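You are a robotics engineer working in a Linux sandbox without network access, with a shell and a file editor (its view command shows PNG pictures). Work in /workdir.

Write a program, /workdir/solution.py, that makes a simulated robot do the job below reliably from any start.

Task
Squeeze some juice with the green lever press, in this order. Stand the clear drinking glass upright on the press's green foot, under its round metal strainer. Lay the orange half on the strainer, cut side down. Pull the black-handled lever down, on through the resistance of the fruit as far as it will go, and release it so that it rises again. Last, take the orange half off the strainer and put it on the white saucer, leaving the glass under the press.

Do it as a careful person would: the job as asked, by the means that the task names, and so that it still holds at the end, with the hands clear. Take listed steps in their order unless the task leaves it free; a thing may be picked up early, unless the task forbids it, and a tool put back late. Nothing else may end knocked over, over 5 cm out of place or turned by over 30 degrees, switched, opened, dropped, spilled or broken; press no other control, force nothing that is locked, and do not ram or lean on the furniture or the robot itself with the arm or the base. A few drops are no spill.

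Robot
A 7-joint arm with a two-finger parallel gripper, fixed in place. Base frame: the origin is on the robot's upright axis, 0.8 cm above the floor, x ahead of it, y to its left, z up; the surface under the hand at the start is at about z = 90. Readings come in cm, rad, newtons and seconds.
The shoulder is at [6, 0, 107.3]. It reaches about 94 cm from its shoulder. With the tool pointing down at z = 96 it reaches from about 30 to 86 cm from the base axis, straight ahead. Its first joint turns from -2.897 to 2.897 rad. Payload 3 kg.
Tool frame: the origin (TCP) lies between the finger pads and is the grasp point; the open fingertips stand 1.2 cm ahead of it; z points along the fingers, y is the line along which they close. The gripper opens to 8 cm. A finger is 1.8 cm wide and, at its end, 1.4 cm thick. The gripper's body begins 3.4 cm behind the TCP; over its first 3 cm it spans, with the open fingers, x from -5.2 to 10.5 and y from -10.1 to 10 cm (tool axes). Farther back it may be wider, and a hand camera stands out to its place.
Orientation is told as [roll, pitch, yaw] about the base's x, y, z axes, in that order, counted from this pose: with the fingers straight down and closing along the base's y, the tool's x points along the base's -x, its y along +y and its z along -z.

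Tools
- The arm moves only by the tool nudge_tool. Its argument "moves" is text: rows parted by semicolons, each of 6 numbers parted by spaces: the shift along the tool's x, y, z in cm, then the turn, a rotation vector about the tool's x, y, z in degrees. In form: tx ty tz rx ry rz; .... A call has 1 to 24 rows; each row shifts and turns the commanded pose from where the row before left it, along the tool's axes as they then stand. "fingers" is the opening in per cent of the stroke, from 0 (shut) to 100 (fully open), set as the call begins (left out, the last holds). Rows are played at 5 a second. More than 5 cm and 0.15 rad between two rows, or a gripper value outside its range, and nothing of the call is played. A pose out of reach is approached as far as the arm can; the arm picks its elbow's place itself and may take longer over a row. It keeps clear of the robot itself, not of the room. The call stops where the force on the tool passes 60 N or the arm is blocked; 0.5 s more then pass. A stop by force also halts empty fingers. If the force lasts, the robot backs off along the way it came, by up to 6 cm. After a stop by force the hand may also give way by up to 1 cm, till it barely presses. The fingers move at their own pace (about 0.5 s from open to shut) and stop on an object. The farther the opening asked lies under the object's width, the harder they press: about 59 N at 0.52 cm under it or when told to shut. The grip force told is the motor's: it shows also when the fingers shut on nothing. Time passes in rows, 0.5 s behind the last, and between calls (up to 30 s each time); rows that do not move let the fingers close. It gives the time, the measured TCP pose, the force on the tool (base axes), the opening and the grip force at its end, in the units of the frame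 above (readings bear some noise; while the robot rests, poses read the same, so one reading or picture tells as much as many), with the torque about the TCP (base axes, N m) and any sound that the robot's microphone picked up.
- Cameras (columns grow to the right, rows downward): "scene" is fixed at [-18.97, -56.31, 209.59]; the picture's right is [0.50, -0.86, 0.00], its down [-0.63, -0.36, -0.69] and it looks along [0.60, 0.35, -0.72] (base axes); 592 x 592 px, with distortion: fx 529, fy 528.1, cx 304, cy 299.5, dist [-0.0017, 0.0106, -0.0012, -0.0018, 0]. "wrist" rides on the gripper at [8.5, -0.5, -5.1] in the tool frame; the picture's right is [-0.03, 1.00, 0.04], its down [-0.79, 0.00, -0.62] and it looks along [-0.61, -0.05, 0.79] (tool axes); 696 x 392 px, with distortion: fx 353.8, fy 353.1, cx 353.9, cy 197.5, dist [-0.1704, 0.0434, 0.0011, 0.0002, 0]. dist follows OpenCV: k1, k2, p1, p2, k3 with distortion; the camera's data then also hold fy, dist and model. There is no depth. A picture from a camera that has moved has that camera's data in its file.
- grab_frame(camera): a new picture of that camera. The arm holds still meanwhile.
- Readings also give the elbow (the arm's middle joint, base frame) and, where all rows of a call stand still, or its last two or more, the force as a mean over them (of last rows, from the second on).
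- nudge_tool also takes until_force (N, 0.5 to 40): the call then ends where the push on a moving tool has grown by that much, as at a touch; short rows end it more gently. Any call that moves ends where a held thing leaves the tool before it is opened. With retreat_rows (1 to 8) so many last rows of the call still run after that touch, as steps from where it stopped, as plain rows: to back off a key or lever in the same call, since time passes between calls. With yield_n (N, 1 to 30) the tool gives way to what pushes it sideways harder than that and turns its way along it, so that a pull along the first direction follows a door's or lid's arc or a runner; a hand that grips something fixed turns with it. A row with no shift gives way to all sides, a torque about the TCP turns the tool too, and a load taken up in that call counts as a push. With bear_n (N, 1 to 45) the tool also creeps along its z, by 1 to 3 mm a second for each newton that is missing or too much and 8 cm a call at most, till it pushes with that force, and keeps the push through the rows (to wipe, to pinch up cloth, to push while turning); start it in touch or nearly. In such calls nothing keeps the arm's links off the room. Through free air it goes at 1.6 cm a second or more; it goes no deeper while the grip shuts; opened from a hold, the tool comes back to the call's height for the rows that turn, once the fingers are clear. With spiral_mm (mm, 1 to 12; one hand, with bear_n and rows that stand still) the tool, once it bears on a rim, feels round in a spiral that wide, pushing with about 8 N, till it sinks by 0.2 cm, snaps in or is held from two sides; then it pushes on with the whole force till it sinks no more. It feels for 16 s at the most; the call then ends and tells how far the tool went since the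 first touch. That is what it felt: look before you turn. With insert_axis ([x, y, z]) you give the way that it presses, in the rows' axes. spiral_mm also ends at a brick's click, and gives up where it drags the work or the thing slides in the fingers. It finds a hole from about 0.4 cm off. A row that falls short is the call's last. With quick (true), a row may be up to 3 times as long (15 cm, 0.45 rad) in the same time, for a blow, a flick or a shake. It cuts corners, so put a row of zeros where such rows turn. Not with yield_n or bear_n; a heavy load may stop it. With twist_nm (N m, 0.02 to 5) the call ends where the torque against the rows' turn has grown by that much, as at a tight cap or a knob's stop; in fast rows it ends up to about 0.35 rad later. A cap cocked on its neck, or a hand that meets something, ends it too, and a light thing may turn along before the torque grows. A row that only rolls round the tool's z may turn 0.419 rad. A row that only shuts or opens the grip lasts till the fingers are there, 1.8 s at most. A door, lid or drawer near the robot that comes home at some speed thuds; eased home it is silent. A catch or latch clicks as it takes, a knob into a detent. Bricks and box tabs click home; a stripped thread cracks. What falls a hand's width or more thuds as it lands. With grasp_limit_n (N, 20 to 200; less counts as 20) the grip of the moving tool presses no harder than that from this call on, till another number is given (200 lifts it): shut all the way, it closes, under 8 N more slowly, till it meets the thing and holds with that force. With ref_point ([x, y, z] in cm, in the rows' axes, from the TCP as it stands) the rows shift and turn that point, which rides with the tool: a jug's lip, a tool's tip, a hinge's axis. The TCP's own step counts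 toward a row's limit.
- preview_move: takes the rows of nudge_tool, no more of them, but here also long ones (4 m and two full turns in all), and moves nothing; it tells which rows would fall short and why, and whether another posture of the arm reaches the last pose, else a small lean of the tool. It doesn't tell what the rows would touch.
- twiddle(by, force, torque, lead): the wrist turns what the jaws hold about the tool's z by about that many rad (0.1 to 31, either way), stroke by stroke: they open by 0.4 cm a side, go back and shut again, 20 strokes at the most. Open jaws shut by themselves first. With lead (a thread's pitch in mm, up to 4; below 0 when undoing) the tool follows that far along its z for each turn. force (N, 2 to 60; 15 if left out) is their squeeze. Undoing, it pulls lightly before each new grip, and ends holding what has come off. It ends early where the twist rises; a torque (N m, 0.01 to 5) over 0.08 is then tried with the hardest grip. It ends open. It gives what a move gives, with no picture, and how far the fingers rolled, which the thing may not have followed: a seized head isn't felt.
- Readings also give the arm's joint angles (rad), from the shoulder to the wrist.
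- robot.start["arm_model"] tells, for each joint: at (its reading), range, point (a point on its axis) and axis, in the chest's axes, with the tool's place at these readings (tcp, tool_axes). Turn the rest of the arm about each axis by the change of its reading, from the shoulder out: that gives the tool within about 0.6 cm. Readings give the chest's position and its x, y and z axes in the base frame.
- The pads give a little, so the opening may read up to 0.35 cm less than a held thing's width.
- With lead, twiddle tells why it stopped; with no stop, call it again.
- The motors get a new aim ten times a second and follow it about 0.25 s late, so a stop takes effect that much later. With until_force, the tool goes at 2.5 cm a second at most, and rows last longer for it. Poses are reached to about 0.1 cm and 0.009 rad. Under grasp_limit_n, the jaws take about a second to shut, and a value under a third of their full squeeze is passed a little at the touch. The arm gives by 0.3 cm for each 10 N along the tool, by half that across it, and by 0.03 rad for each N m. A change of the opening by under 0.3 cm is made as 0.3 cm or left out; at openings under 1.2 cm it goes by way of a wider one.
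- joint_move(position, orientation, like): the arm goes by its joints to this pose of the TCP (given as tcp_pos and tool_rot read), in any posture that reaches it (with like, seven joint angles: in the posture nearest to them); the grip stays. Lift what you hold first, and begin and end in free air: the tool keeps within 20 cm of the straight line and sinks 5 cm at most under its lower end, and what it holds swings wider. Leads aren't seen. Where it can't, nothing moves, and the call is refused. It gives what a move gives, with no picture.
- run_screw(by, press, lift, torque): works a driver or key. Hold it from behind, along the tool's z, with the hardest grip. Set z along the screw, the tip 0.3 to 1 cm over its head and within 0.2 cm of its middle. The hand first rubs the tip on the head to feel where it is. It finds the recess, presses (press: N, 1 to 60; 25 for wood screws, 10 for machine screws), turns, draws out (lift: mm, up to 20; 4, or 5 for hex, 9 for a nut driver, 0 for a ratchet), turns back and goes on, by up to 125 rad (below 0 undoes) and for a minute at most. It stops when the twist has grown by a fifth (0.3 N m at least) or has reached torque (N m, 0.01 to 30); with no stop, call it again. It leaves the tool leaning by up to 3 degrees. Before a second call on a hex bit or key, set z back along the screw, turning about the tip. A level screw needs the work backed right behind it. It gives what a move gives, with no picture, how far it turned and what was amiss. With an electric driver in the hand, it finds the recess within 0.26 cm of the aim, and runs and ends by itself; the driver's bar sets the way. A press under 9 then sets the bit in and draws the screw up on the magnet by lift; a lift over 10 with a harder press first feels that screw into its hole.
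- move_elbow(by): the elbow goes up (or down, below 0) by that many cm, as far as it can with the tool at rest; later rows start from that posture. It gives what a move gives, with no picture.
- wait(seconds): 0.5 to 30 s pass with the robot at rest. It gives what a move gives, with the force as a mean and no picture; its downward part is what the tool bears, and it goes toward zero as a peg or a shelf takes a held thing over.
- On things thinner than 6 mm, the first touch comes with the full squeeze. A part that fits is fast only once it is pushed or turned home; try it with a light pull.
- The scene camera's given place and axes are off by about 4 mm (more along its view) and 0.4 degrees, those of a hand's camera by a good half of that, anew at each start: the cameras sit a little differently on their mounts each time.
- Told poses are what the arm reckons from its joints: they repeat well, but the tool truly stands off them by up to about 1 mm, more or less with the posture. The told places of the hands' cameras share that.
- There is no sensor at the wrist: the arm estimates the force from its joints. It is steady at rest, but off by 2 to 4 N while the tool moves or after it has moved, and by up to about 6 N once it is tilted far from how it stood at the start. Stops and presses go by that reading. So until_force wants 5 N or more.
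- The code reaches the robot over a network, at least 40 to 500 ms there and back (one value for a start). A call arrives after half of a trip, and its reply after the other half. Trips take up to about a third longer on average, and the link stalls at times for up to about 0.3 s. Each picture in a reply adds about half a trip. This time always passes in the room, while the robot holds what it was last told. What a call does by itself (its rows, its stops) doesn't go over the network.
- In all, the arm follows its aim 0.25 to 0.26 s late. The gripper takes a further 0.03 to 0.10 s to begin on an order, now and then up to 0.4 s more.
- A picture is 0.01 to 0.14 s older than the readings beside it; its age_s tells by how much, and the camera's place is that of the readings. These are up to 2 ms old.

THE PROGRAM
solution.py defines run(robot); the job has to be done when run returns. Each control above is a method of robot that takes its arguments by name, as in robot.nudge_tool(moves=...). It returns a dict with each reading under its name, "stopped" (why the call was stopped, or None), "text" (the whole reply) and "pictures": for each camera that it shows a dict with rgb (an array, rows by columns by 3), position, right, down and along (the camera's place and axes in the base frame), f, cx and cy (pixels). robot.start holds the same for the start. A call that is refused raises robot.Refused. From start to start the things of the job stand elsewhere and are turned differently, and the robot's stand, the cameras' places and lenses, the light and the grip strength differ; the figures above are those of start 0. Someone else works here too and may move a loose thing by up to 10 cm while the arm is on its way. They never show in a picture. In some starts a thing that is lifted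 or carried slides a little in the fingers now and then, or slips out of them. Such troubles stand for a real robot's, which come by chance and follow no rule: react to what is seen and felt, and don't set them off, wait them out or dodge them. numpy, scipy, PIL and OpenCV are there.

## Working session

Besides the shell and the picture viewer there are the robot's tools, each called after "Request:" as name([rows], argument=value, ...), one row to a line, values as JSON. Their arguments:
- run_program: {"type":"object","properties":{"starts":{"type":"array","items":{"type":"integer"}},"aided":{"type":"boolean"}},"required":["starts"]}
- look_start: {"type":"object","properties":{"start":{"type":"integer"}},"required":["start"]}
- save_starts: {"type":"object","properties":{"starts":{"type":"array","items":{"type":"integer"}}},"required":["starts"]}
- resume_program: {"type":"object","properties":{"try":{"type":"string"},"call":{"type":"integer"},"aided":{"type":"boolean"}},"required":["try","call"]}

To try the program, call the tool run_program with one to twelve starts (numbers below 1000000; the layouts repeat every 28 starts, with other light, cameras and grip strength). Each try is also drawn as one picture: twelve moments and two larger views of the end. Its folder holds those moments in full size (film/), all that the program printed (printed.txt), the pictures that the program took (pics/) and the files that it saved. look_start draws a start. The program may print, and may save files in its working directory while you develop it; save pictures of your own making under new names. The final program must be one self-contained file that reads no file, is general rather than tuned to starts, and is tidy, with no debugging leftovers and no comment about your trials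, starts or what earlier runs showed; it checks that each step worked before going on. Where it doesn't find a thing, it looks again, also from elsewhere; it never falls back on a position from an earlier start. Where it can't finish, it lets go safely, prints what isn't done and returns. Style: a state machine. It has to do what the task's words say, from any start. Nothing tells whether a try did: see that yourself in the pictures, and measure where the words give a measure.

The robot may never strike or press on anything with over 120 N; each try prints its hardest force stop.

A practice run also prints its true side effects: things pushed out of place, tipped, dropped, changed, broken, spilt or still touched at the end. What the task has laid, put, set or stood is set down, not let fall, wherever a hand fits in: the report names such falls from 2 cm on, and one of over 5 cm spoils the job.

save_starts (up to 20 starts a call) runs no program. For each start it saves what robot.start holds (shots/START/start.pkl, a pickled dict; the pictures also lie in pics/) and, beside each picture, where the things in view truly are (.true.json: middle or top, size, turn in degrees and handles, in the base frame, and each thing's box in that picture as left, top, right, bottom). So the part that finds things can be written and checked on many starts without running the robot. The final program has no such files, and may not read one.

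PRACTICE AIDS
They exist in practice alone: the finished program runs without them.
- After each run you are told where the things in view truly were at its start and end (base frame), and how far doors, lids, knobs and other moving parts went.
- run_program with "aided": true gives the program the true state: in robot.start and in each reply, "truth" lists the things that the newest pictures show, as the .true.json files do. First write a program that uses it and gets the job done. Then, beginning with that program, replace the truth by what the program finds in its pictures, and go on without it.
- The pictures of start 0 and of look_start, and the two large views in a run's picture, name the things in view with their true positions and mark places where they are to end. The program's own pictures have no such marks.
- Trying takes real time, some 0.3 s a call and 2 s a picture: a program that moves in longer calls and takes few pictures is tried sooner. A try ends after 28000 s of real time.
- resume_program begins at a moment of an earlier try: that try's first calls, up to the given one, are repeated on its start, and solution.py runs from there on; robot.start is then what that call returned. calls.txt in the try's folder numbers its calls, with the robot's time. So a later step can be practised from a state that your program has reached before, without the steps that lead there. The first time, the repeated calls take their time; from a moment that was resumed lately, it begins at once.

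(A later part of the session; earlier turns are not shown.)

Request:
run_program(starts=[10,28,29,30,31,32], aided=true)

```text
start 10: the program ran to its end; ended at 377 s after 203 calls; force stops 0; side effects: orange half on the floor; orange half was dropped, not set down; orange press lever was not taken as far as it goes; picture: runs/016_start10/film.png
truly, at the start (base frame, cm): juice glass middle [45.1, -12.2, 95.7], turned 49.0 degrees; foot of the orange press top [63.1, 7.7, 92.4], turned -180.0 degrees; orange half middle [41.7, 26.7, 92.4]; press strainer top [63.1, 7.7, 112.5], turned -180.0 degrees; orange press lever middle [66.8, 7.7, 132.6], turned to -0.0 degrees (shut 0.0, open 68.0); saucer middle [62.5, 24.2, 92.0], turned 62.0 degrees; carbonator clamp lever middle [67.2, -30.3, 126.1], turned to 0.0 degrees (shut 0.0, open 60.0)
truly, at the end (base frame, cm): juice glass middle [62.8, 7.0, 97.1], turned 29.0 degrees; foot of the orange press top [63.1, 7.7, 92.4], turned -180.0 degrees; press strainer top [63.1, 7.7, 112.5], turned -180.0 degrees; orange press lever middle [66.8, 7.7, 132.6], turned to -0.0 degrees (shut 0.0, open 68.0); saucer middle [62.5, 24.2, 92.0], turned 62.0 degrees; nut mill run key middle [58.7, 44.1, 106.0], slid to -0.0 (shut 0.0, open 0.4); nut hopper lid middle [71.2, 51.7, 145.5], turned to -0.0 degrees (shut 0.0, open 100.0); nut butter mill power switch middle [57.8, 59.1, 96.9], turned to -25.0 degrees (shut -25.0, open 25.0)
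truly, parts that move: orange press lever turns from 0 (shut) to 68 (open) degrees: -0 at the start, -0 to -0 on the way, -0 at the end; carbonator clamp lever turns from 0 (shut) to 60 (open) degrees: 0 at the start, 0 to 0 on the way, 0 at the end; gas key slides from 0 (shut) to 4 (open) mm: -0 at the start, -0 to -0 on the way, -0 at the end; nut mill run key slides from 0 (shut) to 4 (open) mm: -0 at the start, -0 to -0 on the way, -0 at the end; nut hopper lid turns from 0 (shut) to 100 (open) degrees: -0 at the start, -0 to -0 on the way, -0 at the end; nut butter mill power switch turns from -25 (shut) to 25 (open) degrees: -25 at the start, -25 to -25 on the way, -25 at the end; top label drawer slides from 0 (shut) to 400 (open) mm: 0 at the start, 0 to 0 on the way, 0 at the end
LOAD_ORANGE: stopped: the held thing left the tool (forced)
SURVEY: not found: orange
SURVEY: not found: orange
SURVEY: not found: orange
Not done: standing the glass under the strainer; laying the orange half on the strainer; squeezing it with the lever; putting the orange half on the saucer.

start 28: the program ran to its end; ended at 355 s after 213 calls; force stops 0; side effects: orange half on the floor; orange half was dropped, not set down; orange press lever was not taken as far as it goes; picture: runs/016_start28/film.png
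truly, at the start (base frame, cm): juice glass middle [37.1, -52.0, 94.4], turned -179.0 degrees; foot of the orange press top [55.8, -15.1, 90.6], turned 174.0 degrees; orange half middle [36.4, 7.7, 90.6]; press strainer top [55.8, -15.1, 110.7], turned 174.0 degrees; orange press lever middle [59.4, -15.4, 130.8], turned to -0.0 degrees (shut 0.0, open 68.0); saucer middle [64.3, 8.3, 90.2], turned -91.0 degrees; nut hopper lid middle [68.4, 27.9, 143.8], turned to -0.0 degrees (shut 0.0, open 100.0); nut mill run key middle [55.2, 21.7, 104.2], slid to -0.0 (shut 0.0, open 0.4); nut butter mill power switch middle [55.8, 36.7, 95.1], turned to -25.0 degrees (shut -25.0, open 25.0)
truly, at the end (base frame, cm): juice glass middle [55.3, -16.1, 95.8], turned -116.0 degrees; foot of the orange press top [55.8, -15.1, 90.6], turned 174.0 degrees; press strainer top [55.8, -15.1, 110.7], turned 174.0 degrees; orange press lever middle [59.4, -15.4, 130.8], turned to -0.0 degrees (shut 0.0, open 68.0); saucer middle [64.3, 8.3, 90.2], turned -91.0 degrees; nut mill run key middle [55.2, 21.7, 104.2], slid to -0.0 (shut 0.0, open 0.4); nut hopper lid middle [68.4, 27.9, 143.8], turned to -0.0 degrees (shut 0.0, open 100.0); nut butter mill power switch middle [55.8, 36.7, 95.1], turned to -25.0 degrees (shut -25.0, open 25.0)
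truly, parts that move: orange press lever turns from 0 (shut) to 68 (open) degrees: -0 at the start, -0 to -0 on the way, -0 at the end; nut hopper lid turns from 0 (shut) to 100 (open) degrees: -0 at the start, -0 to -0 on the way, -0 at the end; nut mill run key slides from 0 (shut) to 4 (open) mm: -0 at the start, -0 to -0 on the way, -0 at the end; nut butter mill power switch turns from -25 (shut) to 25 (open) degrees: -25 at the start, -25 to -25 on the way, -25 at the end; carbonator clamp lever turns from 0 (shut) to 60 (open) degrees: 0 at the start, 0 to 0 on the way, 0 at the end; gas key slides from 0 (shut) to 4 (open) mm: -0 at the start, -0 to -0 on the way, -0 at the end; gas cylinder valve turns from 0 (shut) to 90 (open) degrees: 0 at the start, 0 to 0 on the way, 0 at the end; top label drawer slides from 0 (shut) to 400 (open) mm: 0 at the start, 0 to 0 on the way, 0 at the end
LOAD_ORANGE: stopped: the held thing left the tool (forced)
SURVEY: not found: orange
SURVEY: not found: orange
SURVEY: not found: orange
Not done: laying the orange half on the strainer; squeezing it with the lever; putting the orange half on the saucer.

start 29: the program ran to its end; ended at 341 s after 202 calls; force stops 0; side effects: none; picture: runs/016_start29/film.png
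truly, at the start (base frame, cm): juice glass middle [41.1, -6.6, 94.4], turned 96.0 degrees; foot of the orange press top [59.3, 19.8, 90.6], turned 178.0 degrees; orange half middle [38.1, 40.9, 90.6]; press strainer top [59.3, 19.8, 110.7], turned 178.0 degrees; orange press lever middle [63.0, 19.7, 130.8], turned to -0.0 degrees (shut 0.0, open 68.0); saucer middle [61.9, 36.3, 90.2], turned -178.0 degrees; carbonator clamp lever middle [62.2, -18.3, 124.4], turned to 0.0 degrees (shut 0.0, open 60.0); gas key middle [65.2, -11.9, 100.2], slid to -0.0 (shut 0.0, open 0.4)
truly, at the end (base frame, cm): juice glass middle [59.2, 19.3, 95.8], turned 76.0 degrees; foot of the orange press top [59.3, 19.8, 90.6], turned 178.0 degrees; orange half middle [62.3, 36.6, 91.0]; press strainer top [59.3, 19.8, 110.7], turned 178.0 degrees; orange press lever middle [63.0, 19.7, 130.8], turned to -0.0 degrees (shut 0.0, open 68.0); saucer middle [62.7, 36.6, 90.2], turned -177.0 degrees; nut mill run key middle [56.1, 56.4, 104.2], slid to -0.0 (shut 0.0, open 0.4); carbonator clamp lever middle [62.2, -18.3, 124.4], turned to 0.0 degrees (shut 0.0, open 60.0); gas key middle [65.2, -11.9, 100.2], slid to -0.0 (shut 0.0, open 0.4)
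truly, parts that move: orange press lever turns from 0 (shut) to 68 (open) degrees: -0 at the start, -0 to 64.7 on the way, -0 at the end; carbonator clamp lever turns from 0 (shut) to 60 (open) degrees: 0 at the start, 0 to 0 on the way, 0 at the end; gas key slides from 0 (shut) to 4 (open) mm: -0 at the start, -0 to -0 on the way, -0 at the end; nut mill run key slides from 0 (shut) to 4 (open) mm: -0 at the start, -0 to -0 on the way, -0 at the end; nut hopper lid turns from 0 (shut) to 100 (open) degrees: -0 at the start, -0 to -0 on the way, -0 at the end; nut butter mill power switch turns from -25 (shut) to 25 (open) degrees: -25 at the start, -25 to -25 on the way, -25 at the end; top label drawer slides from 0 (shut) to 400 (open) mm: 0 at the start, 0 to 0 on the way, 0 at the end
SERVE_ORANGE: stopped: the held thing left the tool (forced)
Done: the juice is in the glass under the press, and the orange half is on the saucer.

start 30: the program ran to its end; ended at 585 s after 387 calls; force stops 0; side effects: orange half was dropped, not set down; orange half was let fall 9 cm into its place; picture: runs/016_start30/film.png
truly, at the start (base frame, cm): juice glass middle [55.0, 28.2, 95.6], turned -79.0 degrees; foot of the orange press top [41.6, 40.6, 91.8], turned -128.0 degrees; orange half middle [14.0, 36.6, 91.8]; press strainer top [41.6, 40.6, 111.9], turned -128.0 degrees; orange press lever middle [43.9, 43.5, 131.9], turned to -0.0 degrees (shut 0.0, open 68.0); saucer middle [38.4, 62.9, 91.4], turned 152.0 degrees; carbonator clamp lever middle [73.9, 20.2, 125.5], turned to 0.0 degrees (shut 0.0, open 60.0); table water bottle middle [71.6, -12.2, 100.4], turned -40.0 degrees; gas cylinder valve middle [85.4, 20.2, 122.0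], turned to 0.0 degrees (shut 0.0, open 90.0); farm milk bottle middle [85.6, -15.0, 98.9], turned -38.0 degrees
truly, at the end (base frame, cm): juice glass middle [42.0, 40.0, 97.0], turned -28.0 degrees; orange half middle [28.8, 60.6, 92.8]; press strainer top [41.6, 40.6, 111.9], turned -128.0 degrees; orange press lever middle [43.9, 43.5, 131.9], turned to -0.0 degrees (shut 0.0, open 68.0); saucer middle [38.4, 63.5, 91.3], turned 148.0 degrees; carbonator clamp lever middle [73.9, 20.2, 125.5], turned to 0.0 degrees (shut 0.0, open 60.0); gas cylinder valve middle [85.4, 20.2, 122.0], turned to 0.0 degrees (shut 0.0, open 90.0); gas key middle [70.5, 26.4, 101.4], slid to -0.0 (shut 0.0, open 0.4)
truly, parts that move: orange press lever turns from 0 (shut) to 68 (open) degrees: -0 at the start, -0 to 66.3 on the way, -0 at the end; carbonator clamp lever turns from 0 (shut) to 60 (open) degrees: 0 at the start, 0 to 0 on the way, 0 at the end; gas cylinder valve turns from 0 (shut) to 90 (open) degrees: 0 at the start, 0 to 0 on the way, 0 at the end; gas key slides from 0 (shut) to 4 (open) mm: -0 at the start, -0 to -0 on the way, -0 at the end; nut mill run key slides from 0 (shut) to 4 (open) mm: -0 at the start, -0 to -0 on the way, -0 at the end; nut hopper lid turns from 0 (shut) to 100 (open) degrees: -0 at the start, -0 to -0 on the way, -0 at the end; nut butter mill power switch turns from -25 (shut) to 25 (open) degrees: -25 at the start, -25 to -25 on the way, -25 at the end; top label drawer slides from 0 (shut) to 400 (open) mm: 0 at the start, 0 to 0 on the way, 0 at the end
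SERVE_ORANGE: stopped: the held thing left the tool (forced)
TAKE_ORANGE: the hand cannot get at the orange
TAKE_ORANGE: the hand cannot get at the orange
TAKE_ORANGE: the hand cannot get at the orange
TAKE_ORANGE: the hand cannot get at the orange
TAKE_ORANGE: the hand cannot get at the orange
TAKE_ORANGE: the hand cannot get at the orange
TAKE_ORANGE: the hand cannot get at the orange
TAKE_ORANGE: the hand cannot get at the orange
TAKE_ORANGE: the hand cannot get at the orange
Not done: putting the orange half on the saucer.

start 31: the program ran to its end; ended at 914 s after 609 calls; force stops 0; side effects: orange half was dropped, not set down; orange half was let fall 5 cm into its place; picture: runs/016_start31/film.png
truly, at the start (base frame, cm): juice glass middle [45.6, 11.4, 94.4], turned 6.0 degrees; foot of the orange press top [37.4, 50.5, 90.6], turned -139.0 degrees; orange half middle [8.7, 52.0, 90.6]; press strainer top [37.4, 50.5, 110.7], turned -139.0 degrees; orange press lever middle [40.1, 52.8, 130.8], turned to -0.0 degrees (shut 0.0, open 68.0); saucer middle [27.0, 65.5, 90.2], turned -140.0 degrees; carbonator clamp lever middle [65.1, 24.3, 124.3], turned to 0.0 degrees (shut 0.0, open 60.0); gas cylinder valve middle [76.4, 22.1, 120.8], turned to 0.0 degrees (shut 0.0, open 90.0); table water bottle middle [66.7, -1.6, 99.2], turned -35.0 degrees; farm milk bottle middle [70.0, -12.5, 97.7], turned -49.0 degrees
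truly, at the end (base frame, cm): juice glass middle [37.5, 50.0, 95.8], turned -25.0 degrees; foot of the orange press top [37.4, 50.5, 90.6], turned -139.0 degrees; orange half middle [25.4, 64.1, 91.5]; press strainer top [37.4, 50.5, 110.7], turned -139.0 degrees; orange press lever middle [40.1, 52.8, 130.8], turned to -0.0 degrees (shut 0.0, open 68.0); saucer middle [27.0, 65.5, 90.2], turned -140.0 degrees; carbonator clamp lever middle [65.1, 24.3, 124.3], turned to 0.0 degrees (shut 0.0, open 60.0); gas key middle [63.0, 31.0, 100.2], slid to -0.0 (shut 0.0, open 0.4); gas cylinder valve middle [76.4, 22.1, 120.8], turned to 0.0 degrees (shut 0.0, open 90.0)
truly, parts that move: orange press lever turns from 0 (shut) to 68 (open) degrees: -0 at the start, -0 to 62.9 on the way, -0 at the end; carbonator clamp lever turns from 0 (shut) to 60 (open) degrees: 0 at the start, 0 to 0 on the way, 0 at the end; gas cylinder valve turns from 0 (shut) to 90 (open) degrees: 0 at the start, 0 to 0 on the way, 0 at the end; gas key slides from 0 (shut) to 4 (open) mm: -0 at the start, -0 to -0 on the way, -0 at the end; nut mill run key slides from 0 (shut) to 4 (open) mm: -0 at the start, -0 to -0 on the way, -0 at the end; nut hopper lid turns from 0 (shut) to 100 (open) degrees: -0 at the start, -0 to -0 on the way, -0 at the end; nut butter mill power switch turns from -25 (shut) to 25 (open) degrees: -25 at the start, -25 to -25 on the way, -25 at the end; top label drawer slides from 0 (shut) to 400 (open) mm: 0 at the start, 0 to 0 on the way, 0 at the end
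TAKE_GLASS: the glass is not to be seen where it was
TAKE_GLASS: the hand cannot get at the glass
TAKE_GLASS: the hand cannot get at the glass
TAKE_GLASS: the glass is not to be seen where it was
TAKE_GLASS: the glass is not to be seen where it was
TAKE_GLASS: the glass is not to be seen where it was
SERVE_ORANGE: stopped: the held thing left the tool (forced)
Done: the juice is in the glass under the press, and the orange half is on the saucer.

start 32: the program ran to its end; ended at 733 s after 499 calls; force stops 0; side effects: orange half was dropped, not set down; orange half was let fall 25 cm into its place; picture: runs/016_start32/film.png
truly, at the start (base frame, cm): juice glass middle [51.6, 32.1, 95.4], turned 9.0 degrees; foot of the orange press top [39.5, 44.9, 91.8], turned -139.0 degrees; orange half middle [10.7, 45.5, 91.8]; press strainer top [39.5, 44.9, 111.8], turned -139.0 degrees; orange press lever middle [42.2, 47.3, 131.9], turned to -0.0 degrees (shut 0.0, open 68.0); saucer middle [25.8, 60.9, 91.3], turned 71.0 degrees; carbonator clamp lever middle [67.5, 19.0, 125.5], turned to 0.0 degrees (shut 0.0, open 60.0); table water bottle middle [66.7, -13.5, 100.3], turned -57.0 degrees; farm milk bottle middle [72.6, -17.8, 98.8], turned -49.0 degrees; gas key middle [65.3, 25.7, 101.4], slid to -0.0 (shut 0.0, open 0.4)
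truly, at the end (base frame, cm): juice glass middle [39.6, 44.2, 96.8], turned 49.0 degrees; orange half middle [21.8, 34.8, 92.5]; press strainer top [39.5, 44.9, 111.8], turned -139.0 degrees; orange press lever middle [42.2, 47.3, 131.9], turned to -0.0 degrees (shut 0.0, open 68.0); saucer middle [25.8, 60.9, 91.3], turned 71.0 degrees; carbonator clamp lever middle [67.5, 19.0, 125.5], turned to 0.0 degrees (shut 0.0, open 60.0); gas key middle [65.3, 25.7, 101.4], slid to -0.0 (shut 0.0, open 0.4)
truly, parts that move: orange press lever turns from 0 (shut) to 68 (open) degrees: -0 at the start, -0 to 65.9 on the way, -0 at the end; carbonator clamp lever turns from 0 (shut) to 60 (open) degrees: 0 at the start, 0 to 0 on the way, 0 at the end; gas key slides from 0 (shut) to 4 (open) mm: -0 at the start, -0 to -0 on the way, -0 at the end; nut mill run key slides from 0 (shut) to 4 (open) mm: -0 at the start, -0 to -0 on the way, -0 at the end; nut hopper lid turns from 0 (shut) to 100 (open) degrees: -0 at the start, -0 to -0 on the way, -0 at the end; nut butter mill power switch turns from -25 (shut) to 25 (open) degrees: -25 at the start, -25 to -25 on the way, -25 at the end; top label drawer slides from 0 (shut) to 400 (open) mm: 0 at the start, 0 to 0 on the way, 0 at the end
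 (forced)
TAKE_ORANGE: the orange is not to be seen where it was
TAKE_GLASS: the hand cannot stand the glass on the foot
TAKE_GLASS: the hand cannot stand the glass on the foot
TAKE_GLASS: the hand cannot stand the glass on the foot
TAKE_ORANGE: the orange is not to be seen where it was
TAKE_GLASS: the hand cannot stand the glass on the foot
TAKE_GLASS: the hand cannot stand the glass on the foot
TAKE_GLASS: the hand cannot stand the glass on the foot
TAKE_GLASS: the hand cannot stand the glass on the foot
Not done: standing the glass under the strainer; putting the orange half on the saucer.
```

```bash
cd /workdir && ls && cat dev/build.sh && wc -l src/*.py && cat src/00_head.py src/60_eyes.py
```

```text
__pycache__
dev
mont.py
pics
runs
shots
solution.py
src
src_old
src_v1
start0
tab.py
tab2.py
v
#!/bin/bash
cd /workdir
if [ "$1" = final ]; then cat src/*.py > solution.py; else cat src/*.py dev/spy.py > solution.py; echo "$1" >> solution.py; fi
python3 -m py_compile solution.py && wc -l solution.py
   50 src/00_head.py
   52 src/10_kin.py
  281 src/20_space.py
  107 src/30_arm.py
  108 src/40_routes.py
  180 src/50_view.py
  127 src/60_eyes.py
  462 src/70_job.py
 1367 total
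"""Squeeze an orange half with the lever press: glass, orange, lever, saucer.

Lengths are in cm and angles in rad. Unless a name says otherwise, places are in the press
frame: its origin is on the counter under the strainer, x points from there to the press's
column, and z is up. That frame is found anew by the cameras on every run.
"""
from collections import namedtuple
from enum import Enum, auto
from itertools import combinations, product

import cv2
import numpy as np
from scipy.ndimage import gaussian_filter, gaussian_filter1d
from scipy.optimize import least_squares
from scipy.sparse.csgraph import dijkstra
from scipy.spatial.transform import Rotation

DEG = np.pi / 180
UP = np.array([0.0, 0.0, 1.0])

# The robot, in its base frame and in its links' frames.
SHOULDER = np.array([6.0, 0.0, 107.3])
UPPER_ARM = np.array([8.25, 0.0, 31.6])
FOREARM = np.array([-8.25, 0.0, 38.4])
WRIST_TO_TCP = np.array([-8.8, 0.0, 20.7])
TOOL_DOWN = np.diag([-1.0, 1.0, -1.0])
FULL_OPENING = 8.0
PALM_DEPTH = 3.4
COUNTER_LEVEL = 90.0

# The press.
FOOT_FRONT, FOOT_BACK, FOOT_SIDE, FOOT_TOP = -10.5, 15.5, 10.0, 1.4
STRAINER_TOP, STRAINER_RADIUS = 21.5, 5.7
PIVOT = np.array([10.5, 0.0, 27.5])
LEVER_TRAVEL = 68 * DEG
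HANDLE_START, HANDLE_END, HANDLE_RADIUS = 27.2, 36.5, 1.25

# The loose things.
ORANGE_RADIUS, ORANGE_HEIGHT = 3.7, 3.55
SAUCER_RADIUS, SAUCER_HEIGHT, SAUCER_FLOOR = 7.5, 1.9, 0.4
GLASS_TAPER, RIM_LINE_INSET = 0.82, 0.16

Pose = namedtuple("Pose", "point axes")
Thing = namedtuple("Thing", "base radius height")


class Setback(Exception):
    """A step did not work out; the message says what was seen or felt."""




COUNTER_AREA = ((-31, 24), (-55, 34))
STRAINER_AREA = ((-4, 4), (-4, 4))

# How a thing shows: in which image, its shape, and the level ring that it is searched by.
Model = namedtuple("Model", "image shape ring_radius ring_height cell line reaches")


class Eyes:
    """Finds the press and the loose things with the hand camera."""

    def __init__(self, robot, arm):
        self.robot, self.arm, self.space = robot, arm, arm.space
        self.mount_error = np.zeros(6)
        self.foot_traces, self.rings = [], []
        self.sizes = {"orange": (ORANGE_RADIUS, ORANGE_HEIGHT), "saucer": (SAUCER_RADIUS, SAUCER_HEIGHT)}
        self.models = {"orange": Model("redness", ORANGE_SHAPE, ORANGE_RADIUS, 1.2, 0.4, False, (1.5, 0.4)),
                       "saucer": Model("paleness", SAUCER_SHAPE, SAUCER_RADIUS, SAUCER_HEIGHT, 0.25, False, (0.8, 0.4))}

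    @staticmethod
    def camera_pose(picture, site, mount_error):
        correction = Pose(mount_error[:3], Rotation.from_rotvec(mount_error[3:]).as_matrix())
        return relative(site, compose(picture_pose(picture), correction))

    def look(self, hidden=()):
        """A new view of the hand camera, with shapes besides the fingers that block it."""
        picture = self.robot.grab_frame(camera="wrist")["pictures"]["wrist"]
        finger = np.vstack([lattice((-1.1, 1.1), (-0.3, 1.8), [1.4]), lattice((-1.4, 1.4), (-0.3, 3.4), [-PALM_DEPTH])])
        tool = self.arm.pose
        fingers = [tool.point + (finger + [0, self.arm.opening / 2, 0]) * [1, side, 1] @ tool.axes.T for side in (1, -1)]
        return View(picture, self.camera_pose(picture, self.space.site, self.mount_error), [*fingers, *hidden])

    def register(self, view):
        """Fit the press frame and the camera's mounting to the foot's outline in this and earlier views."""
        def site_of(guess):
            return Pose(guess[:3], turn_about(2, guess[3]))

        def misses(guess, seen_in, trace):
            return seen_in.misses(trace, pose=self.camera_pose(seen_in.picture, site_of(guess), guess[4:]))

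        def errors(guess, softness):
            miss = np.concatenate([misses(guess, *pair) for pair in self.foot_traces + [(view, trace)]])
            return np.concatenate([0.5 * miss / np.sqrt(1 + (miss / softness) ** 2),
                                   [guess[2] - COUNTER_LEVEL], guess[4:7] / 0.2, guess[7:] / 0.004])

        site = self.space.site
        fit = np.array([*site.point, np.arctan2(site.axes[1, 0], site.axes[0, 0]), *self.mount_error])
        for reach in (1.2, 0.5) if self.foot_traces else (5.0, 2.5, 1.2, 0.5):
            trace, _ = view.trace(view.green_edge, FOOT_SHAPE, reach, count=120)
            fit = least_squares(errors, fit, x_scale="jac", args=(reach * reach * 6,)).x
            view.pose = self.camera_pose(view.picture, site_of(fit), fit[4:])
        fits = (abs(misses(fit, view, trace)) < 1.5).sum() > 50
        if fits:
            self.space.site, self.mount_error = site_of(fit), fit[4:]
            self.foot_traces.append((view, trace))
        for each in [view] + [pair[0] for pair in self.foot_traces]:
            each.pose = self.camera_pose(each.picture, self.space.site, self.mount_error)
        return fits

    def measure_glass(self, view):
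        """Add a view's dark rings to those seen before; the rim is at the height where most of them agree."""
        heights, eye = np.arange(8.5, 11.5, 0.02), view.pose.point
        for centre, radius in view.rings(view.brightness, COUNTER_AREA, 10.0, np.arange(2.7, 4.1, 0.1), 0.1, True):
            centre, factor, share = view.fit(view.brightness, circles((radius, 0)), centre, (0.4, 0.25), True, (0.01, 0.1))
            if share > 0.6:
                reach = (eye[2] - heights[:, None]) / (eye[2] - centre[2])
                self.rings.append((eye, eye * [1, 1, 0] + reach * [*(centre - eye)[:2], radius * factor]))
        pairs = np.array([(first, second) for (here, first), (there, second) in combinations(self.rings, 2)
                          if np.linalg.norm(here - there) > 8]).reshape(-1, 2, len(heights), 3)
        agreement = np.maximum(1 - (((pairs[:, 0] - pairs[:, 1]) / [0.5, 0.5, 0.12]) ** 2).sum(2), 0)
        best = agreement.sum(0).argmax()
        if agreement[:, best].sum() > 0.4 and 0 < best < len(heights) - 1:
            radius, height = np.median(pairs[agreement[:, best] > 0, :, best, 2]), heights[best]
            self.sizes["glass"] = radius + RIM_LINE_INSET, height
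            self.models["glass"] = Model("brightness", circles((radius, height)), radius, height, 0.1, True, (0.5, 0.25))

    def sightings(self, name, view):
        """Places where a view shows a thing, each with the share of its outline that fits there."""
        model, eye = self.models[name], view.pose.point
        image, lift = getattr(view, model.image), model.ring_height * UP
        guesses = [self.space.things[name].base + lift] if name in self.space.things else []
        for area, level in [(COUNTER_AREA, FOOT_TOP / 2)] + [(STRAINER_AREA, STRAINER_TOP)] * (name == "orange"):
            if eye[2] > level + model.ring_height + 4:
                guesses += [centre for centre, _ in view.rings(
                    image, area, level + model.ring_height, model.ring_radius * np.array([0.94, 0.98, 1.02, 1.06]),
                    model.cell, model.line)]
        for centre in guesses:
            ground, ray = self.space.ground(centre), centre - eye
            if ground is not None and -ray[2] > 0.38 * np.linalg.norm(ray):
                base = eye + ray * (ground + lift[2] - eye[2]) / ray[2] - lift
                base, _, share = view.fit(image, model.shape, base, model.reaches, model.line)
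                glass = self.space.things.get("glass")
                is_juice = name == "orange" and glass and np.linalg.norm(base - glass.base) < 6
                if share > 0.55 and not is_juice:
                    yield share, np.append(base[:2], ground)

    def find(self, name, *views):
        """Note where views show a thing best, the later ones counting more; tell whether any does."""
        found = [(share + 0.03 * order, base) for order, view in enumerate(views)
                 for share, base in (self.sightings(name, view) if name in self.models else ())]
        if found:
            self.space.things[name] = Thing(max(found, key=lambda pair: pair[0])[1], *self.sizes[name])
        return bool(found)

    def sees_glass_walls(self):
        """Whether both sides of the glass show where they should, in a view from beside it."""
        view, glass = self.look(), self.space.things["glass"]
        ray = glass.base - view.pose.point
        heights = np.linspace(0.3, 0.9, 24)[:, None, None] * glass.height
        radii = glass.radius * np.interp(heights, (0, glass.height), (GLASS_TAPER, 1)) + np.arange(-0.5, 0.51, 0.02)[:, None]
        shares = []
        for side in (1, -1):
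            spoke = ahead(np.arctan2(-ray[1], -ray[0]) + side * np.arccos(glass.radius / np.hypot(*ray[:2])))
            band = view.sample(view.brightness, view.project(glass.base + radii * spoke + heights * UP))
            slopes = abs(gaussian_filter1d(band, 1.5, order=1))
            shares.append(np.nan_to_num(gaussian_filter1d(slopes, 2) / 0.012).clip(0, 1).mean(0).max())
        return min(shares) > 0.75

    def sees_lever_up(self):
        view = self.look()
        handle = lever_point(0, np.linspace(HANDLE_START + 1, HANDLE_END - 2, 20))
        return (view.sample(view.brightness, view.project(handle)[None]) < np.median(view.brightness) - 0.7).mean() > 0.5

    def sees_juice(self, view):
        bottom = self.space.things["glass"].base + circles((1.5, 1.5))
        return (view.sample(view.redness, view.project(bottom)[None]) > 0.15).mean() > 0.4
```

```bash
cd /workdir && cat src/70_job.py
```

```text
# ---------------------------------------------------------------- the job

class State(Enum):
    FIND_PRESS = auto()
    SURVEY = auto()
    TAKE_GLASS = auto()
    STAGE_GLASS = auto()
    SLIDE_GLASS = auto()
    INSPECT = auto()
    TAKE_ORANGE = auto()
    LOAD_ORANGE = auto()
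    HOOK_LEVER = auto()
    PULL_LEVER = auto()
    RELEASE_LEVER = auto()
    SERVE_ORANGE = auto()
    RECOVER = auto()
    DONE = auto()
    GIVEN_UP = auto()


MOST_SETBACKS = 10
SQUEEZE_FORCE = 57.0

Hold = namedtuple("Hold", "name grip way")


class Job:
    """The state machine: each state has a method of its name, which returns the next state."""

    def __init__(self, robot):
        start = robot.start
        self.robot = robot
        self.space = Space(start["arm_model"]["range"],
                           relative(reading_pose(start), picture_pose(start["pictures"]["wrist"])))
        self.things = self.space.things
        self.arm = Arm(robot, self.space)
        self.eyes = Eyes(robot, self.arm)
        self.hold = self.hook = None
        self.pulled = self.squeezed = self.walls_doubted = False
        self.setbacks = 0

    def run(self):
        state = State.FIND_PRESS
        while state not in (State.DONE, State.GIVEN_UP):
            try:
                state = getattr(self, state.name.lower())()
            except (Setback, self.robot.Refused) as setback:
                print(f"{state.name}: {setback}")
                self.setbacks += 1
                state = State.RECOVER if self.setbacks < MOST_SETBACKS + 3 else State.GIVEN_UP
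        if state is State.DONE:
            print("Done: the juice is in the glass under the press, and the orange half is on the saucer.")
        else:
            print("Not done: " + ("; ".join(text for _, text in self.open_steps()) or "the last check") + ".")

    # ------------------------------------------------------------ what is left to do

    def stands_at(self, name, place, tolerance):
        return name in self.things and np.linalg.norm(self.things[name].base - place) < tolerance

    def open_steps(self):
        """The steps that remain by what was last seen, in order: their first states and their words."""
        if not self.stands_at("glass", FOOT_TOP * UP, 1.6):
            yield State.TAKE_GLASS, "standing the glass under the strainer"
        if not self.squeezed:
            if not self.stands_at("orange", STRAINER_TOP * UP, 1.1):
                yield State.TAKE_ORANGE, "laying the orange half on the strainer"
            yield State.HOOK_LEVER, "squeezing it with the lever"
        if not (self.squeezed and "saucer" in self.things and self.stands_at("orange", self.things["saucer"].base, 2.5)):
            yield State.TAKE_ORANGE, "putting the orange half on the saucer"

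    def next_step(self):
        return next((state for state, _ in self.open_steps()), State.DONE)

    # ------------------------------------------------------------ moves that the states share

    def enter(self, routes, touching=(), towards=None):
        """Bring the empty hand to the first pose of the best of some routes; that route, or None.

        Postures near the one towards which it will go on are preferred. After setbacks the choice varies.
        """
        routes = [route._replace(cost=route.cost + self.space.random.uniform(0, max(self.setbacks - 1, 0)))
                  for route in routes]
        routes = self.space.entries(routes, self.arm.q) if towards is None else self.space.entries(routes, towards, 1.0)
        for route in self.space.passable(routes, touching, room=1.5)[:1]:
            self.arm.travel(route.q)
            self.arm.move(route.poses[:1])
            return route
        return None

    def load(self):
        return load_balls(self.hold.grip, self.things[self.hold.name]) if self.hold else ()

    def plan(self, routes, touching=(), loaded=slice(0)):
        """The poses of the best of some routes that lead on from where the hand is, or None."""
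        routes = [route._replace(poses=[self.arm.pose] + route.poses, q=self.arm.q) for route in routes]
        return next((route.poses[1:] for route in self.space.passable(routes, touching, self.load(), loaded)), None)

    def landings(self, ways, touching):
        """Those of some ways to put a thing down that the arm can follow in any posture, the best first."""
        routes = [Route(poses, 0.0, index) for index, poses in enumerate(ways)]
        return self.space.passable(self.space.entries(routes, self.arm.q), touching)

    def plan_carry(self, leaving, landings, touching, loaded, rise):
        """Poses that lead through the leaving ones and two free ones into one of some landings, or None."""
        ways = {route.detail: route.poses for route in landings}.values()
        for _ in range(3):
            poses = self.plan([Route(leaving + pair + way, cost) for way in ways for pair, cost in
                               detours(leaving[-1], way[0], self.space.random, 300 // len(ways), rise)], touching, loaded)
            if poses:
                return poses
        return None

    def close_in(self, name, stations):
        """Look at a thing from each station in turn; tell whether it has stayed in its place."""
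        for order, pose in enumerate(stations):
            self.go([pose])
            before = self.things[name].base
            if not self.look_for(name):
                self.go(stations[:1])
                if order and self.look_for(name):
                    return False
                raise Setback(f"the {name} is not to be seen where it was")
            if not self.stands_at(name, before, 0.6 if order else 1.2):
                self.go(stations[:1])
                return False
        return True

    def look_for(self, name):
        held = [self.arm.pose.point - ORANGE_GRIP.height * UP + 1.15 * (ORANGE_SHAPE - 0.5 * UP)] if self.hold else []
        view = self.eyes.look(held)
        if name == "glass":
            self.eyes.measure_glass(view)
        return self.eyes.find(name, view)

    def go(self, poses, step=2.5):
        """Move through free air, and make sure that what is held is still there."""
        self.arm.move(poses, step)
        if self.hold:
            self.hold.way.extend(poses)
            if not self.holding():
                raise Setback(f"the {self.hold.name} has left the fingers")

    def holding(self):
        return 4.8 < self.arm.opening < 7.9 and self.arm.reading["gripper_force"] > 5

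    def grasp(self, name, grip, force):
        self.arm.grip(force)
        if not self.holding():
            raise Setback(f"the fingers shut to {self.arm.opening} cm, which is no grip on the {name}")
        self.hold = Hold(name, grip, [self.arm.pose])

    def set_down(self, pose):
        """Lower what is held till it stands, with the tool at about a pose, and let go of it."""
        name, grip, _ = self.hold
        for _ in range(2):
            met = self.arm.touch(shifted(pose, -0.9 * UP))
            if self.arm.pose.point[2] < pose.point[2] + 0.4:
                break
        if not (met and self.holding()):
            raise Setback(f"the {name} was not felt to come down on anything")
        if name == "orange":
            # The fingertips are down in a dish here: they rise a little before each bit that they spread.
            eased = shifted(pose, (max(self.arm.pose.point[2] - pose.point[2], 0) + 0.35) * UP)
            self.arm.move([eased])
            self.arm.open(2 * ORANGE_RADIUS + 0.1)
            self.arm.move([shifted(eased, 0.6 * UP)])
        self.arm.open()
        self.hold = None
        base = pose.point + grip.setback * ahead(heading_of(pose)) - grip.height * UP
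        self.things[name] = self.things[name]._replace(base=base)

    def withdraw(self):
        """Take the open hand back and up from what is between its fingers."""
        pose = self.arm.pose
        back = -ahead(heading_of(pose))
        ways = ((0.5, 4), (7, 13)), ((0.5, 4), (3.5, 6.5)), ((4.5, 1), (9, 10)), ((4.5, 0.5), (10, 6)), ((9, 0.3), (16, 4))
        poses = self.plan([Route([shifted(pose, far * back + high * UP) for far, high in way], 20.0 * rank)
                           for rank, way in enumerate(ways)], tuple(self.things))
        poses = poses or [shifted(pose, -length * pose.axes[:, 2]) for length in (5, 8)]
        self.arm.creep(poses[:1])
        self.arm.move(poses[1:], 2.0)

    def swing_lever(self, angle):
        """Take the hooked hand along the lever's arc to an angle."""
        for _ in range(4):
            now = lever_angle(self.arm.aimed_pose)
            angles = np.linspace(now, angle, int(abs(angle - now) / (1.5 * DEG)) + 2)[1:]
            stopped = self.arm.glide([hook_pose(self.hook, each) for each in angles], 2.0)
            if not stopped:
                return
            if "left the tool" not in stopped:
                break
        raise Setback(stopped)

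    def let_lever_go(self):
        """Let the lever rise with the hand, open the fingers near the top and draw them off."""
        self.swing_lever(2 * DEG)
        self.arm.open()
        self.arm.move([hook_pose(self.hook, 0, 1), hook_pose(self.hook, 0, 9)], 1.5)
        self.hook = None

    # ------------------------------------------------------------ the states

    def find_press(self):
        """Find the press in the fixed camera's picture, drawing the hand in if it hides it."""
        pictures = [self.robot.start["pictures"]["scene"]]
        for _ in range(4):
            for picture in pictures:
                site = find_press(View(picture, picture_pose(picture)))
                if site:
                    self.space.site = site
                    if self.space.clearance(self.arm.q)[0] < 7:
                        self.arm.move([shifted(self.arm.pose, self.space.way_out(self.arm.q, self.arm.pose, 1.5))], 1.5)
                    return State.SURVEY
            point = self.arm.pose.point
            self.arm.glide([shifted(self.arm.pose, 4 * UP - 6 * ahead(np.arctan2(point[1], point[0])))], until_force=10)
            pictures = [self.robot.grab_frame(camera=camera)["pictures"][camera] for camera in ("scene", "wrist")]
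        print("The press is not to be seen.")
        return State.GIVEN_UP

    def survey(self):
        """Look over the counter from several sides: fix the press frame and find the loose things."""
        views, measured, unseen = [], 0, ()
        for x, y, z, heading, tilt in SURVEY_STATIONS + SPARE_STATIONS:
            routes = [Route([tool_pose([x + forth, y, z + up], (heading + turn) * DEG, (tilt + lean) * DEG)] * 2,
                            0.3 * (abs(forth) + up) + 0.1 * (abs(turn) + lean))
                      for forth, up, turn, lean in product((-4, 0, 4), (0, 4), (-20, 0, 20), (0, 10))]
            if not self.enter(routes):
                continue
            views.append(self.eyes.look())
            if len(self.eyes.foot_traces) < 4:
                self.eyes.register(views[-1])
            if len(views) >= len(SURVEY_STATIONS) and len(self.eyes.foot_traces) >= 2:
                for view in views[measured:]:
                    self.eyes.measure_glass(view)
                measured = len(views)
                unseen = [name for name in ("glass", "saucer", "orange") if not self.eyes.find(name, *views)]
                if not unseen:
                    return State.INSPECT if self.pulled and not self.squeezed else self.next_step()
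        for name in unseen:
            self.things.pop(name, None)
        self.setbacks += 3
        raise Setback("not found: " + ", ".join(unseen or ["the foot of the press"]))

    def take_glass(self):
        """Grip the glass across its outside: steeply to carry it, flat if it is on the foot already."""
        def way_in(tilt, heading, stations):
            return approach(glass_grip(self.things["glass"], tilt), self.things["glass"].base, heading, stations)

        for _ in range(5):
            flat = flat_glass_grip(self.things["glass"], self.space.balls[-1, 1:])
            route, then = None, State.SLIDE_GLASS
            if self.things["glass"].base[2] > 0:
                ways = product([flat.tilt], headings(100), (BESIDE_GLASS, FAR_BESIDE_GLASS))
                route = self.enter([Route(way_in(*way) + slide(flat, way_in(*way)[-1], part * way[1]), 0.0, way)
                                    for way in ways for part in (1, 0.6)], ("glass",))
            if not route:
                options = [(32 * DEG, ABOVE_GLASS), (32 * DEG, SLANT_TO_GLASS), (15 * DEG, ABOVE_GLASS),
                           (46 * DEG, BESIDE_GLASS), (flat.tilt, FAR_BESIDE_GLASS)]
                routes = [Route(way_in(tilt, heading, stations), 2.0 * rank, (tilt, heading, stations))
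                          for rank, (tilt, stations) in enumerate(options) for heading in headings(120)]
                landings = self.glass_landings(glass_grip(self.things["glass"], 32 * DEG), flat)
                route, then = self.enter(routes, ("glass",), landings[0].q), State.STAGE_GLASS
            if not route:
                raise Setback("the hand cannot get at the glass")
            if not self.close_in("glass", route.poses[:2]):
                continue
            poses = way_in(*route.detail)
            self.arm.creep(poses[2:4])
            if not self.eyes.sees_glass_walls() and not self.walls_doubted:
                self.walls_doubted = True
                self.arm.creep(poses[2:0:-1])
                self.arm.move(poses[:1])
                continue
            self.walls_doubted = False
            self.arm.creep(poses[4:])
            self.grasp("glass", glass_grip(self.things["glass"], route.detail[0]), 40)
            return then
        raise Setback("the glass does not stay in one place")

    def glass_landings(self, grip, flat):
        """Ways to stand the glass on the foot; if the arm can, they go on into the flat grip and under the spout."""
        ways, halfway = [], glass_grip(self.things["glass"], (grip.tilt + flat.tilt) / 2)
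        for heading in headings(80):
            spot = before_spout(STAGING_DISTANCE, heading)
            ways.append([*approach(grip, spot, heading, ((6, CARRY_HEIGHT), (0.7, CARRY_HEIGHT), (0, 0))),
                         grip_pose(halfway, spot, heading, 0.8), *approach(flat, spot, heading, ((0.8, 0), (0, 0))),
                         *slide(flat, grip_pose(flat, spot, heading), heading)])
        landings = self.landings(ways, ("glass",)) or self.landings([way[:3] for way in ways], ("glass",))
        if not landings:
            raise Setback("the hand cannot stand the glass on the foot")
        return landings

    def stage_glass(self):
        """Carry the glass low to the front of the foot, and change to the flat grip there."""
        flat = flat_glass_grip(self.things["glass"], self.space.balls[-1, 1:])
        lifted = [shifted(self.arm.pose, (FOOT_TOP + CARRY_HEIGHT - self.things["glass"].base[2]) * UP)]
        landings = self.glass_landings(self.hold.grip, flat)
        short = [route._replace(poses=route.poses[:3]) for route in landings]
        poses = (self.plan_carry(lifted, landings, ("glass",), slice(1, 5), 4)
                 or self.plan_carry(lifted, short, ("glass",), slice(1, 5), 4))
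        if not poses:
            raise Setback("no free way to the foot for the glass")
        self.go(poses[:1], 1.0)
        self.go(poses[1:5], 1.8)
        self.set_down(poses[5])
        if len(poses) == 6:
            self.withdraw()
            return State.TAKE_GLASS
        self.arm.creep(poses[6:9])
        self.grasp("glass", flat, 40)
        return State.SLIDE_GLASS

    def slide_glass(self):
        """Take the glass in the flat grip under the spout and stand it there."""
        heading = heading_of(self.arm.pose)
        routes = [Route(slide(self.hold.grip, self.arm.pose, part * heading), 5 - 5 * part) for part in (1, 0.8, 0.6)]
        poses = self.plan(routes, ("glass",)) or routes[0].poses
        self.arm.creep(poses)
        self.set_down(shifted(poses[-1], -0.6 * UP))
        self.withdraw()
        return State.INSPECT

    def inspect(self):
        """Look at the press from the front: the glass, any juice in it, and the orange if it was loaded."""
        unseen = ["glass", "orange"] if self.stands_at("orange", STRAINER_TOP * UP, STRAINER_RADIUS) else ["glass"]
        for side, up in ((0, 9.5), (-25, 7.5), (25, 11)):
            routes = [Route([grip_pose(ORANGE_GRIP, STRAINER_TOP * UP, heading, 13, up, 17 * DEG)] * 2,
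                            5 * abs(heading - side * DEG)) for heading in headings(50)]
            if self.enter(routes):
                view = self.eyes.look()
                unseen = [name for name in unseen if not self.eyes.find(name, view)]
                self.squeezed |= self.pulled and self.eyes.sees_juice(view)
                if not unseen and self.squeezed == self.pulled:
                    return self.next_step()
        self.pulled = self.squeezed or (self.pulled and bool(unseen))
        raise Setback("not seen at the press: " + ", ".join(unseen or ["juice"]))

    def orange_landings(self):
        """Ways to lay the orange where it belongs next."""
        base, stations = STRAINER_TOP * UP, ONTO_STRAINER
        if self.squeezed:
            base, stations = self.things["saucer"].base + SAUCER_FLOOR * UP, ABOVE_COUNTER
        landings = self.landings([approach(ORANGE_GRIP, base, heading, stations) for heading in headings(120)],
                                 ("orange", "saucer"))
        if not landings:
            raise Setback("the hand cannot reach the place for the orange")
        return landings

    def take_orange(self):
        for _ in range(5):
            base = self.things["orange"].base
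            stations = ABOVE_STRAINER if base[2] > STRAINER_TOP - 1 else ABOVE_COUNTER
            routes = [Route(approach(ORANGE_GRIP, base, heading, stations), abs(heading)) for heading in headings(150)]
            touching = ("orange", "saucer") if self.stands_at("saucer", base, SAUCER_RADIUS) else ("orange",)
            route = self.enter(routes, touching, self.orange_landings()[0].q)
            if not route:
                raise Setback("the hand cannot get at the orange")
            if self.close_in("orange", route.poses[:2]):
                self.arm.creep([shifted(pose, self.things["orange"].base - base) for pose in route.poses[2:]])
                self.grasp("orange", ORANGE_GRIP, 28)
                return State.SERVE_ORANGE if self.squeezed else State.LOAD_ORANGE
        raise Setback("the orange does not stay in one place")

    def carry_orange(self):
        """Carry the orange to the start of a way to lay it down; the poses of that way."""
        pose, landings = self.arm.pose, self.orange_landings()
        far = 12 if np.hypot(*pose.point[:2]) < STRAINER_RADIUS else 0
        leaving = [shifted(pose, 3 * UP), shifted(pose, 5 * UP - far * ahead(heading_of(pose)))]
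        poses = self.plan_carry(leaving, landings, ("orange", "saucer"), slice(1, -1), 12)
        self.go(leaving[:1], 1.0)
        if poses:
            self.go(poses[1:5], 2.0)
            return poses[4:]
        self.go(leaving[1:], 2.0)
        self.arm.travel(landings[0].q, self.load())
        self.go(landings[0].poses[:1])
        return landings[0].poses

    def load_orange(self):
        poses = self.carry_orange()
        self.go(poses[1:3], 1.2)
        self.set_down(poses[3])
        self.withdraw()
        return State.INSPECT

    def hook_lever(self):
        """Bring the palm against the handle from the side and close the fingers loosely behind it."""
        hooks = [Hook(side * roll * DEG, facing)
                 for side, roll, facing in product((1, -1), (85, 95, 105, 120, 135), (1, -1))]
        route = self.enter([Route([hook_pose(hook, 0, 9)] + [hook_pose(hook, angle * DEG) for angle in range(0, 73, 6)],
                                  5 * abs(hook.top_roll), hook) for hook in hooks], ("lever",))
        if not route:
            raise Setback("the hand cannot follow the lever")
        self.hook = route.detail
        self.arm.creep([hook_pose(self.hook, 0, 1.2)])
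        met = self.arm.touch(hook_pose(self.hook, 0, -1.5))
        self.arm.move([hook_pose(self.hook, 0)])
        self.arm.open(1.3)
        if not met or self.arm.opening > 2.1:
            raise Setback("the handle is not felt inside the fingers")
        return State.PULL_LEVER

    def pull_lever(self):
        """Pull the lever onto the fruit, then bear on it as hard as the arm may while the juice runs."""
        self.swing_lever(LEVER_TRAVEL - 9 * DEG)
        force = SQUEEZE_FORCE
        for _ in range(2):
            self.arm.rest()
            while (lack := force - np.linalg.norm(self.arm.force)) > 1.5:
                angle = lever_angle(self.arm.aimed_pose) + np.clip(lack / 12, 0.15, 2.0) * DEG
                if angle > LEVER_TRAVEL + 6 * DEG:
                    raise Setback("the lever is not felt to bear on anything")
                if self.arm.glide([hook_pose(self.hook, angle)] * 3, 0.3):
                    force -= 2
            self.pulled |= lever_angle(self.arm.pose) > LEVER_TRAVEL - 6 * DEG
            self.arm.rest(20)
        return State.RELEASE_LEVER

    def release_lever(self):
        self.let_lever_go()
        if not self.pulled:
            raise Setback("the lever stopped short of the end of its way")
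        if not self.eyes.sees_lever_up():
            raise Setback("the handle is not seen at the top of its way")
        return State.INSPECT

    def serve_orange(self):
        for _ in range(5):
            base = self.things["saucer"].base
            poses = self.carry_orange()
            if self.close_in("saucer", poses[:2]):
                offset = self.things["saucer"].base - base
                self.go([shifted(poses[2], offset)], 1.2)
                self.set_down(shifted(poses[3], offset))
                self.withdraw()
                view = self.eyes.look()
                seen = self.eyes.find("saucer", view) and self.eyes.find("orange", view)
                return State.INSPECT if seen else State.SURVEY
        raise Setback("the saucer does not stay in one place")

    def recover(self):
        """Let go safely: the lever is led up, and a held thing goes back to where it was taken."""
        if self.hook:
            self.let_lever_go()
        else:
            if self.hold and self.holding() and len(self.hold.way) > 1:
                way = self.hold.way[::-1]
                del self.hold.way[1:]
                self.arm.creep(way[:-1])
                self.set_down(way[-1])
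            self.hold = None
            self.arm.open()
            self.withdraw()
        return State.SURVEY if self.setbacks < MOST_SETBACKS else State.GIVEN_UP


def run(robot):
    Job(robot).run()
```

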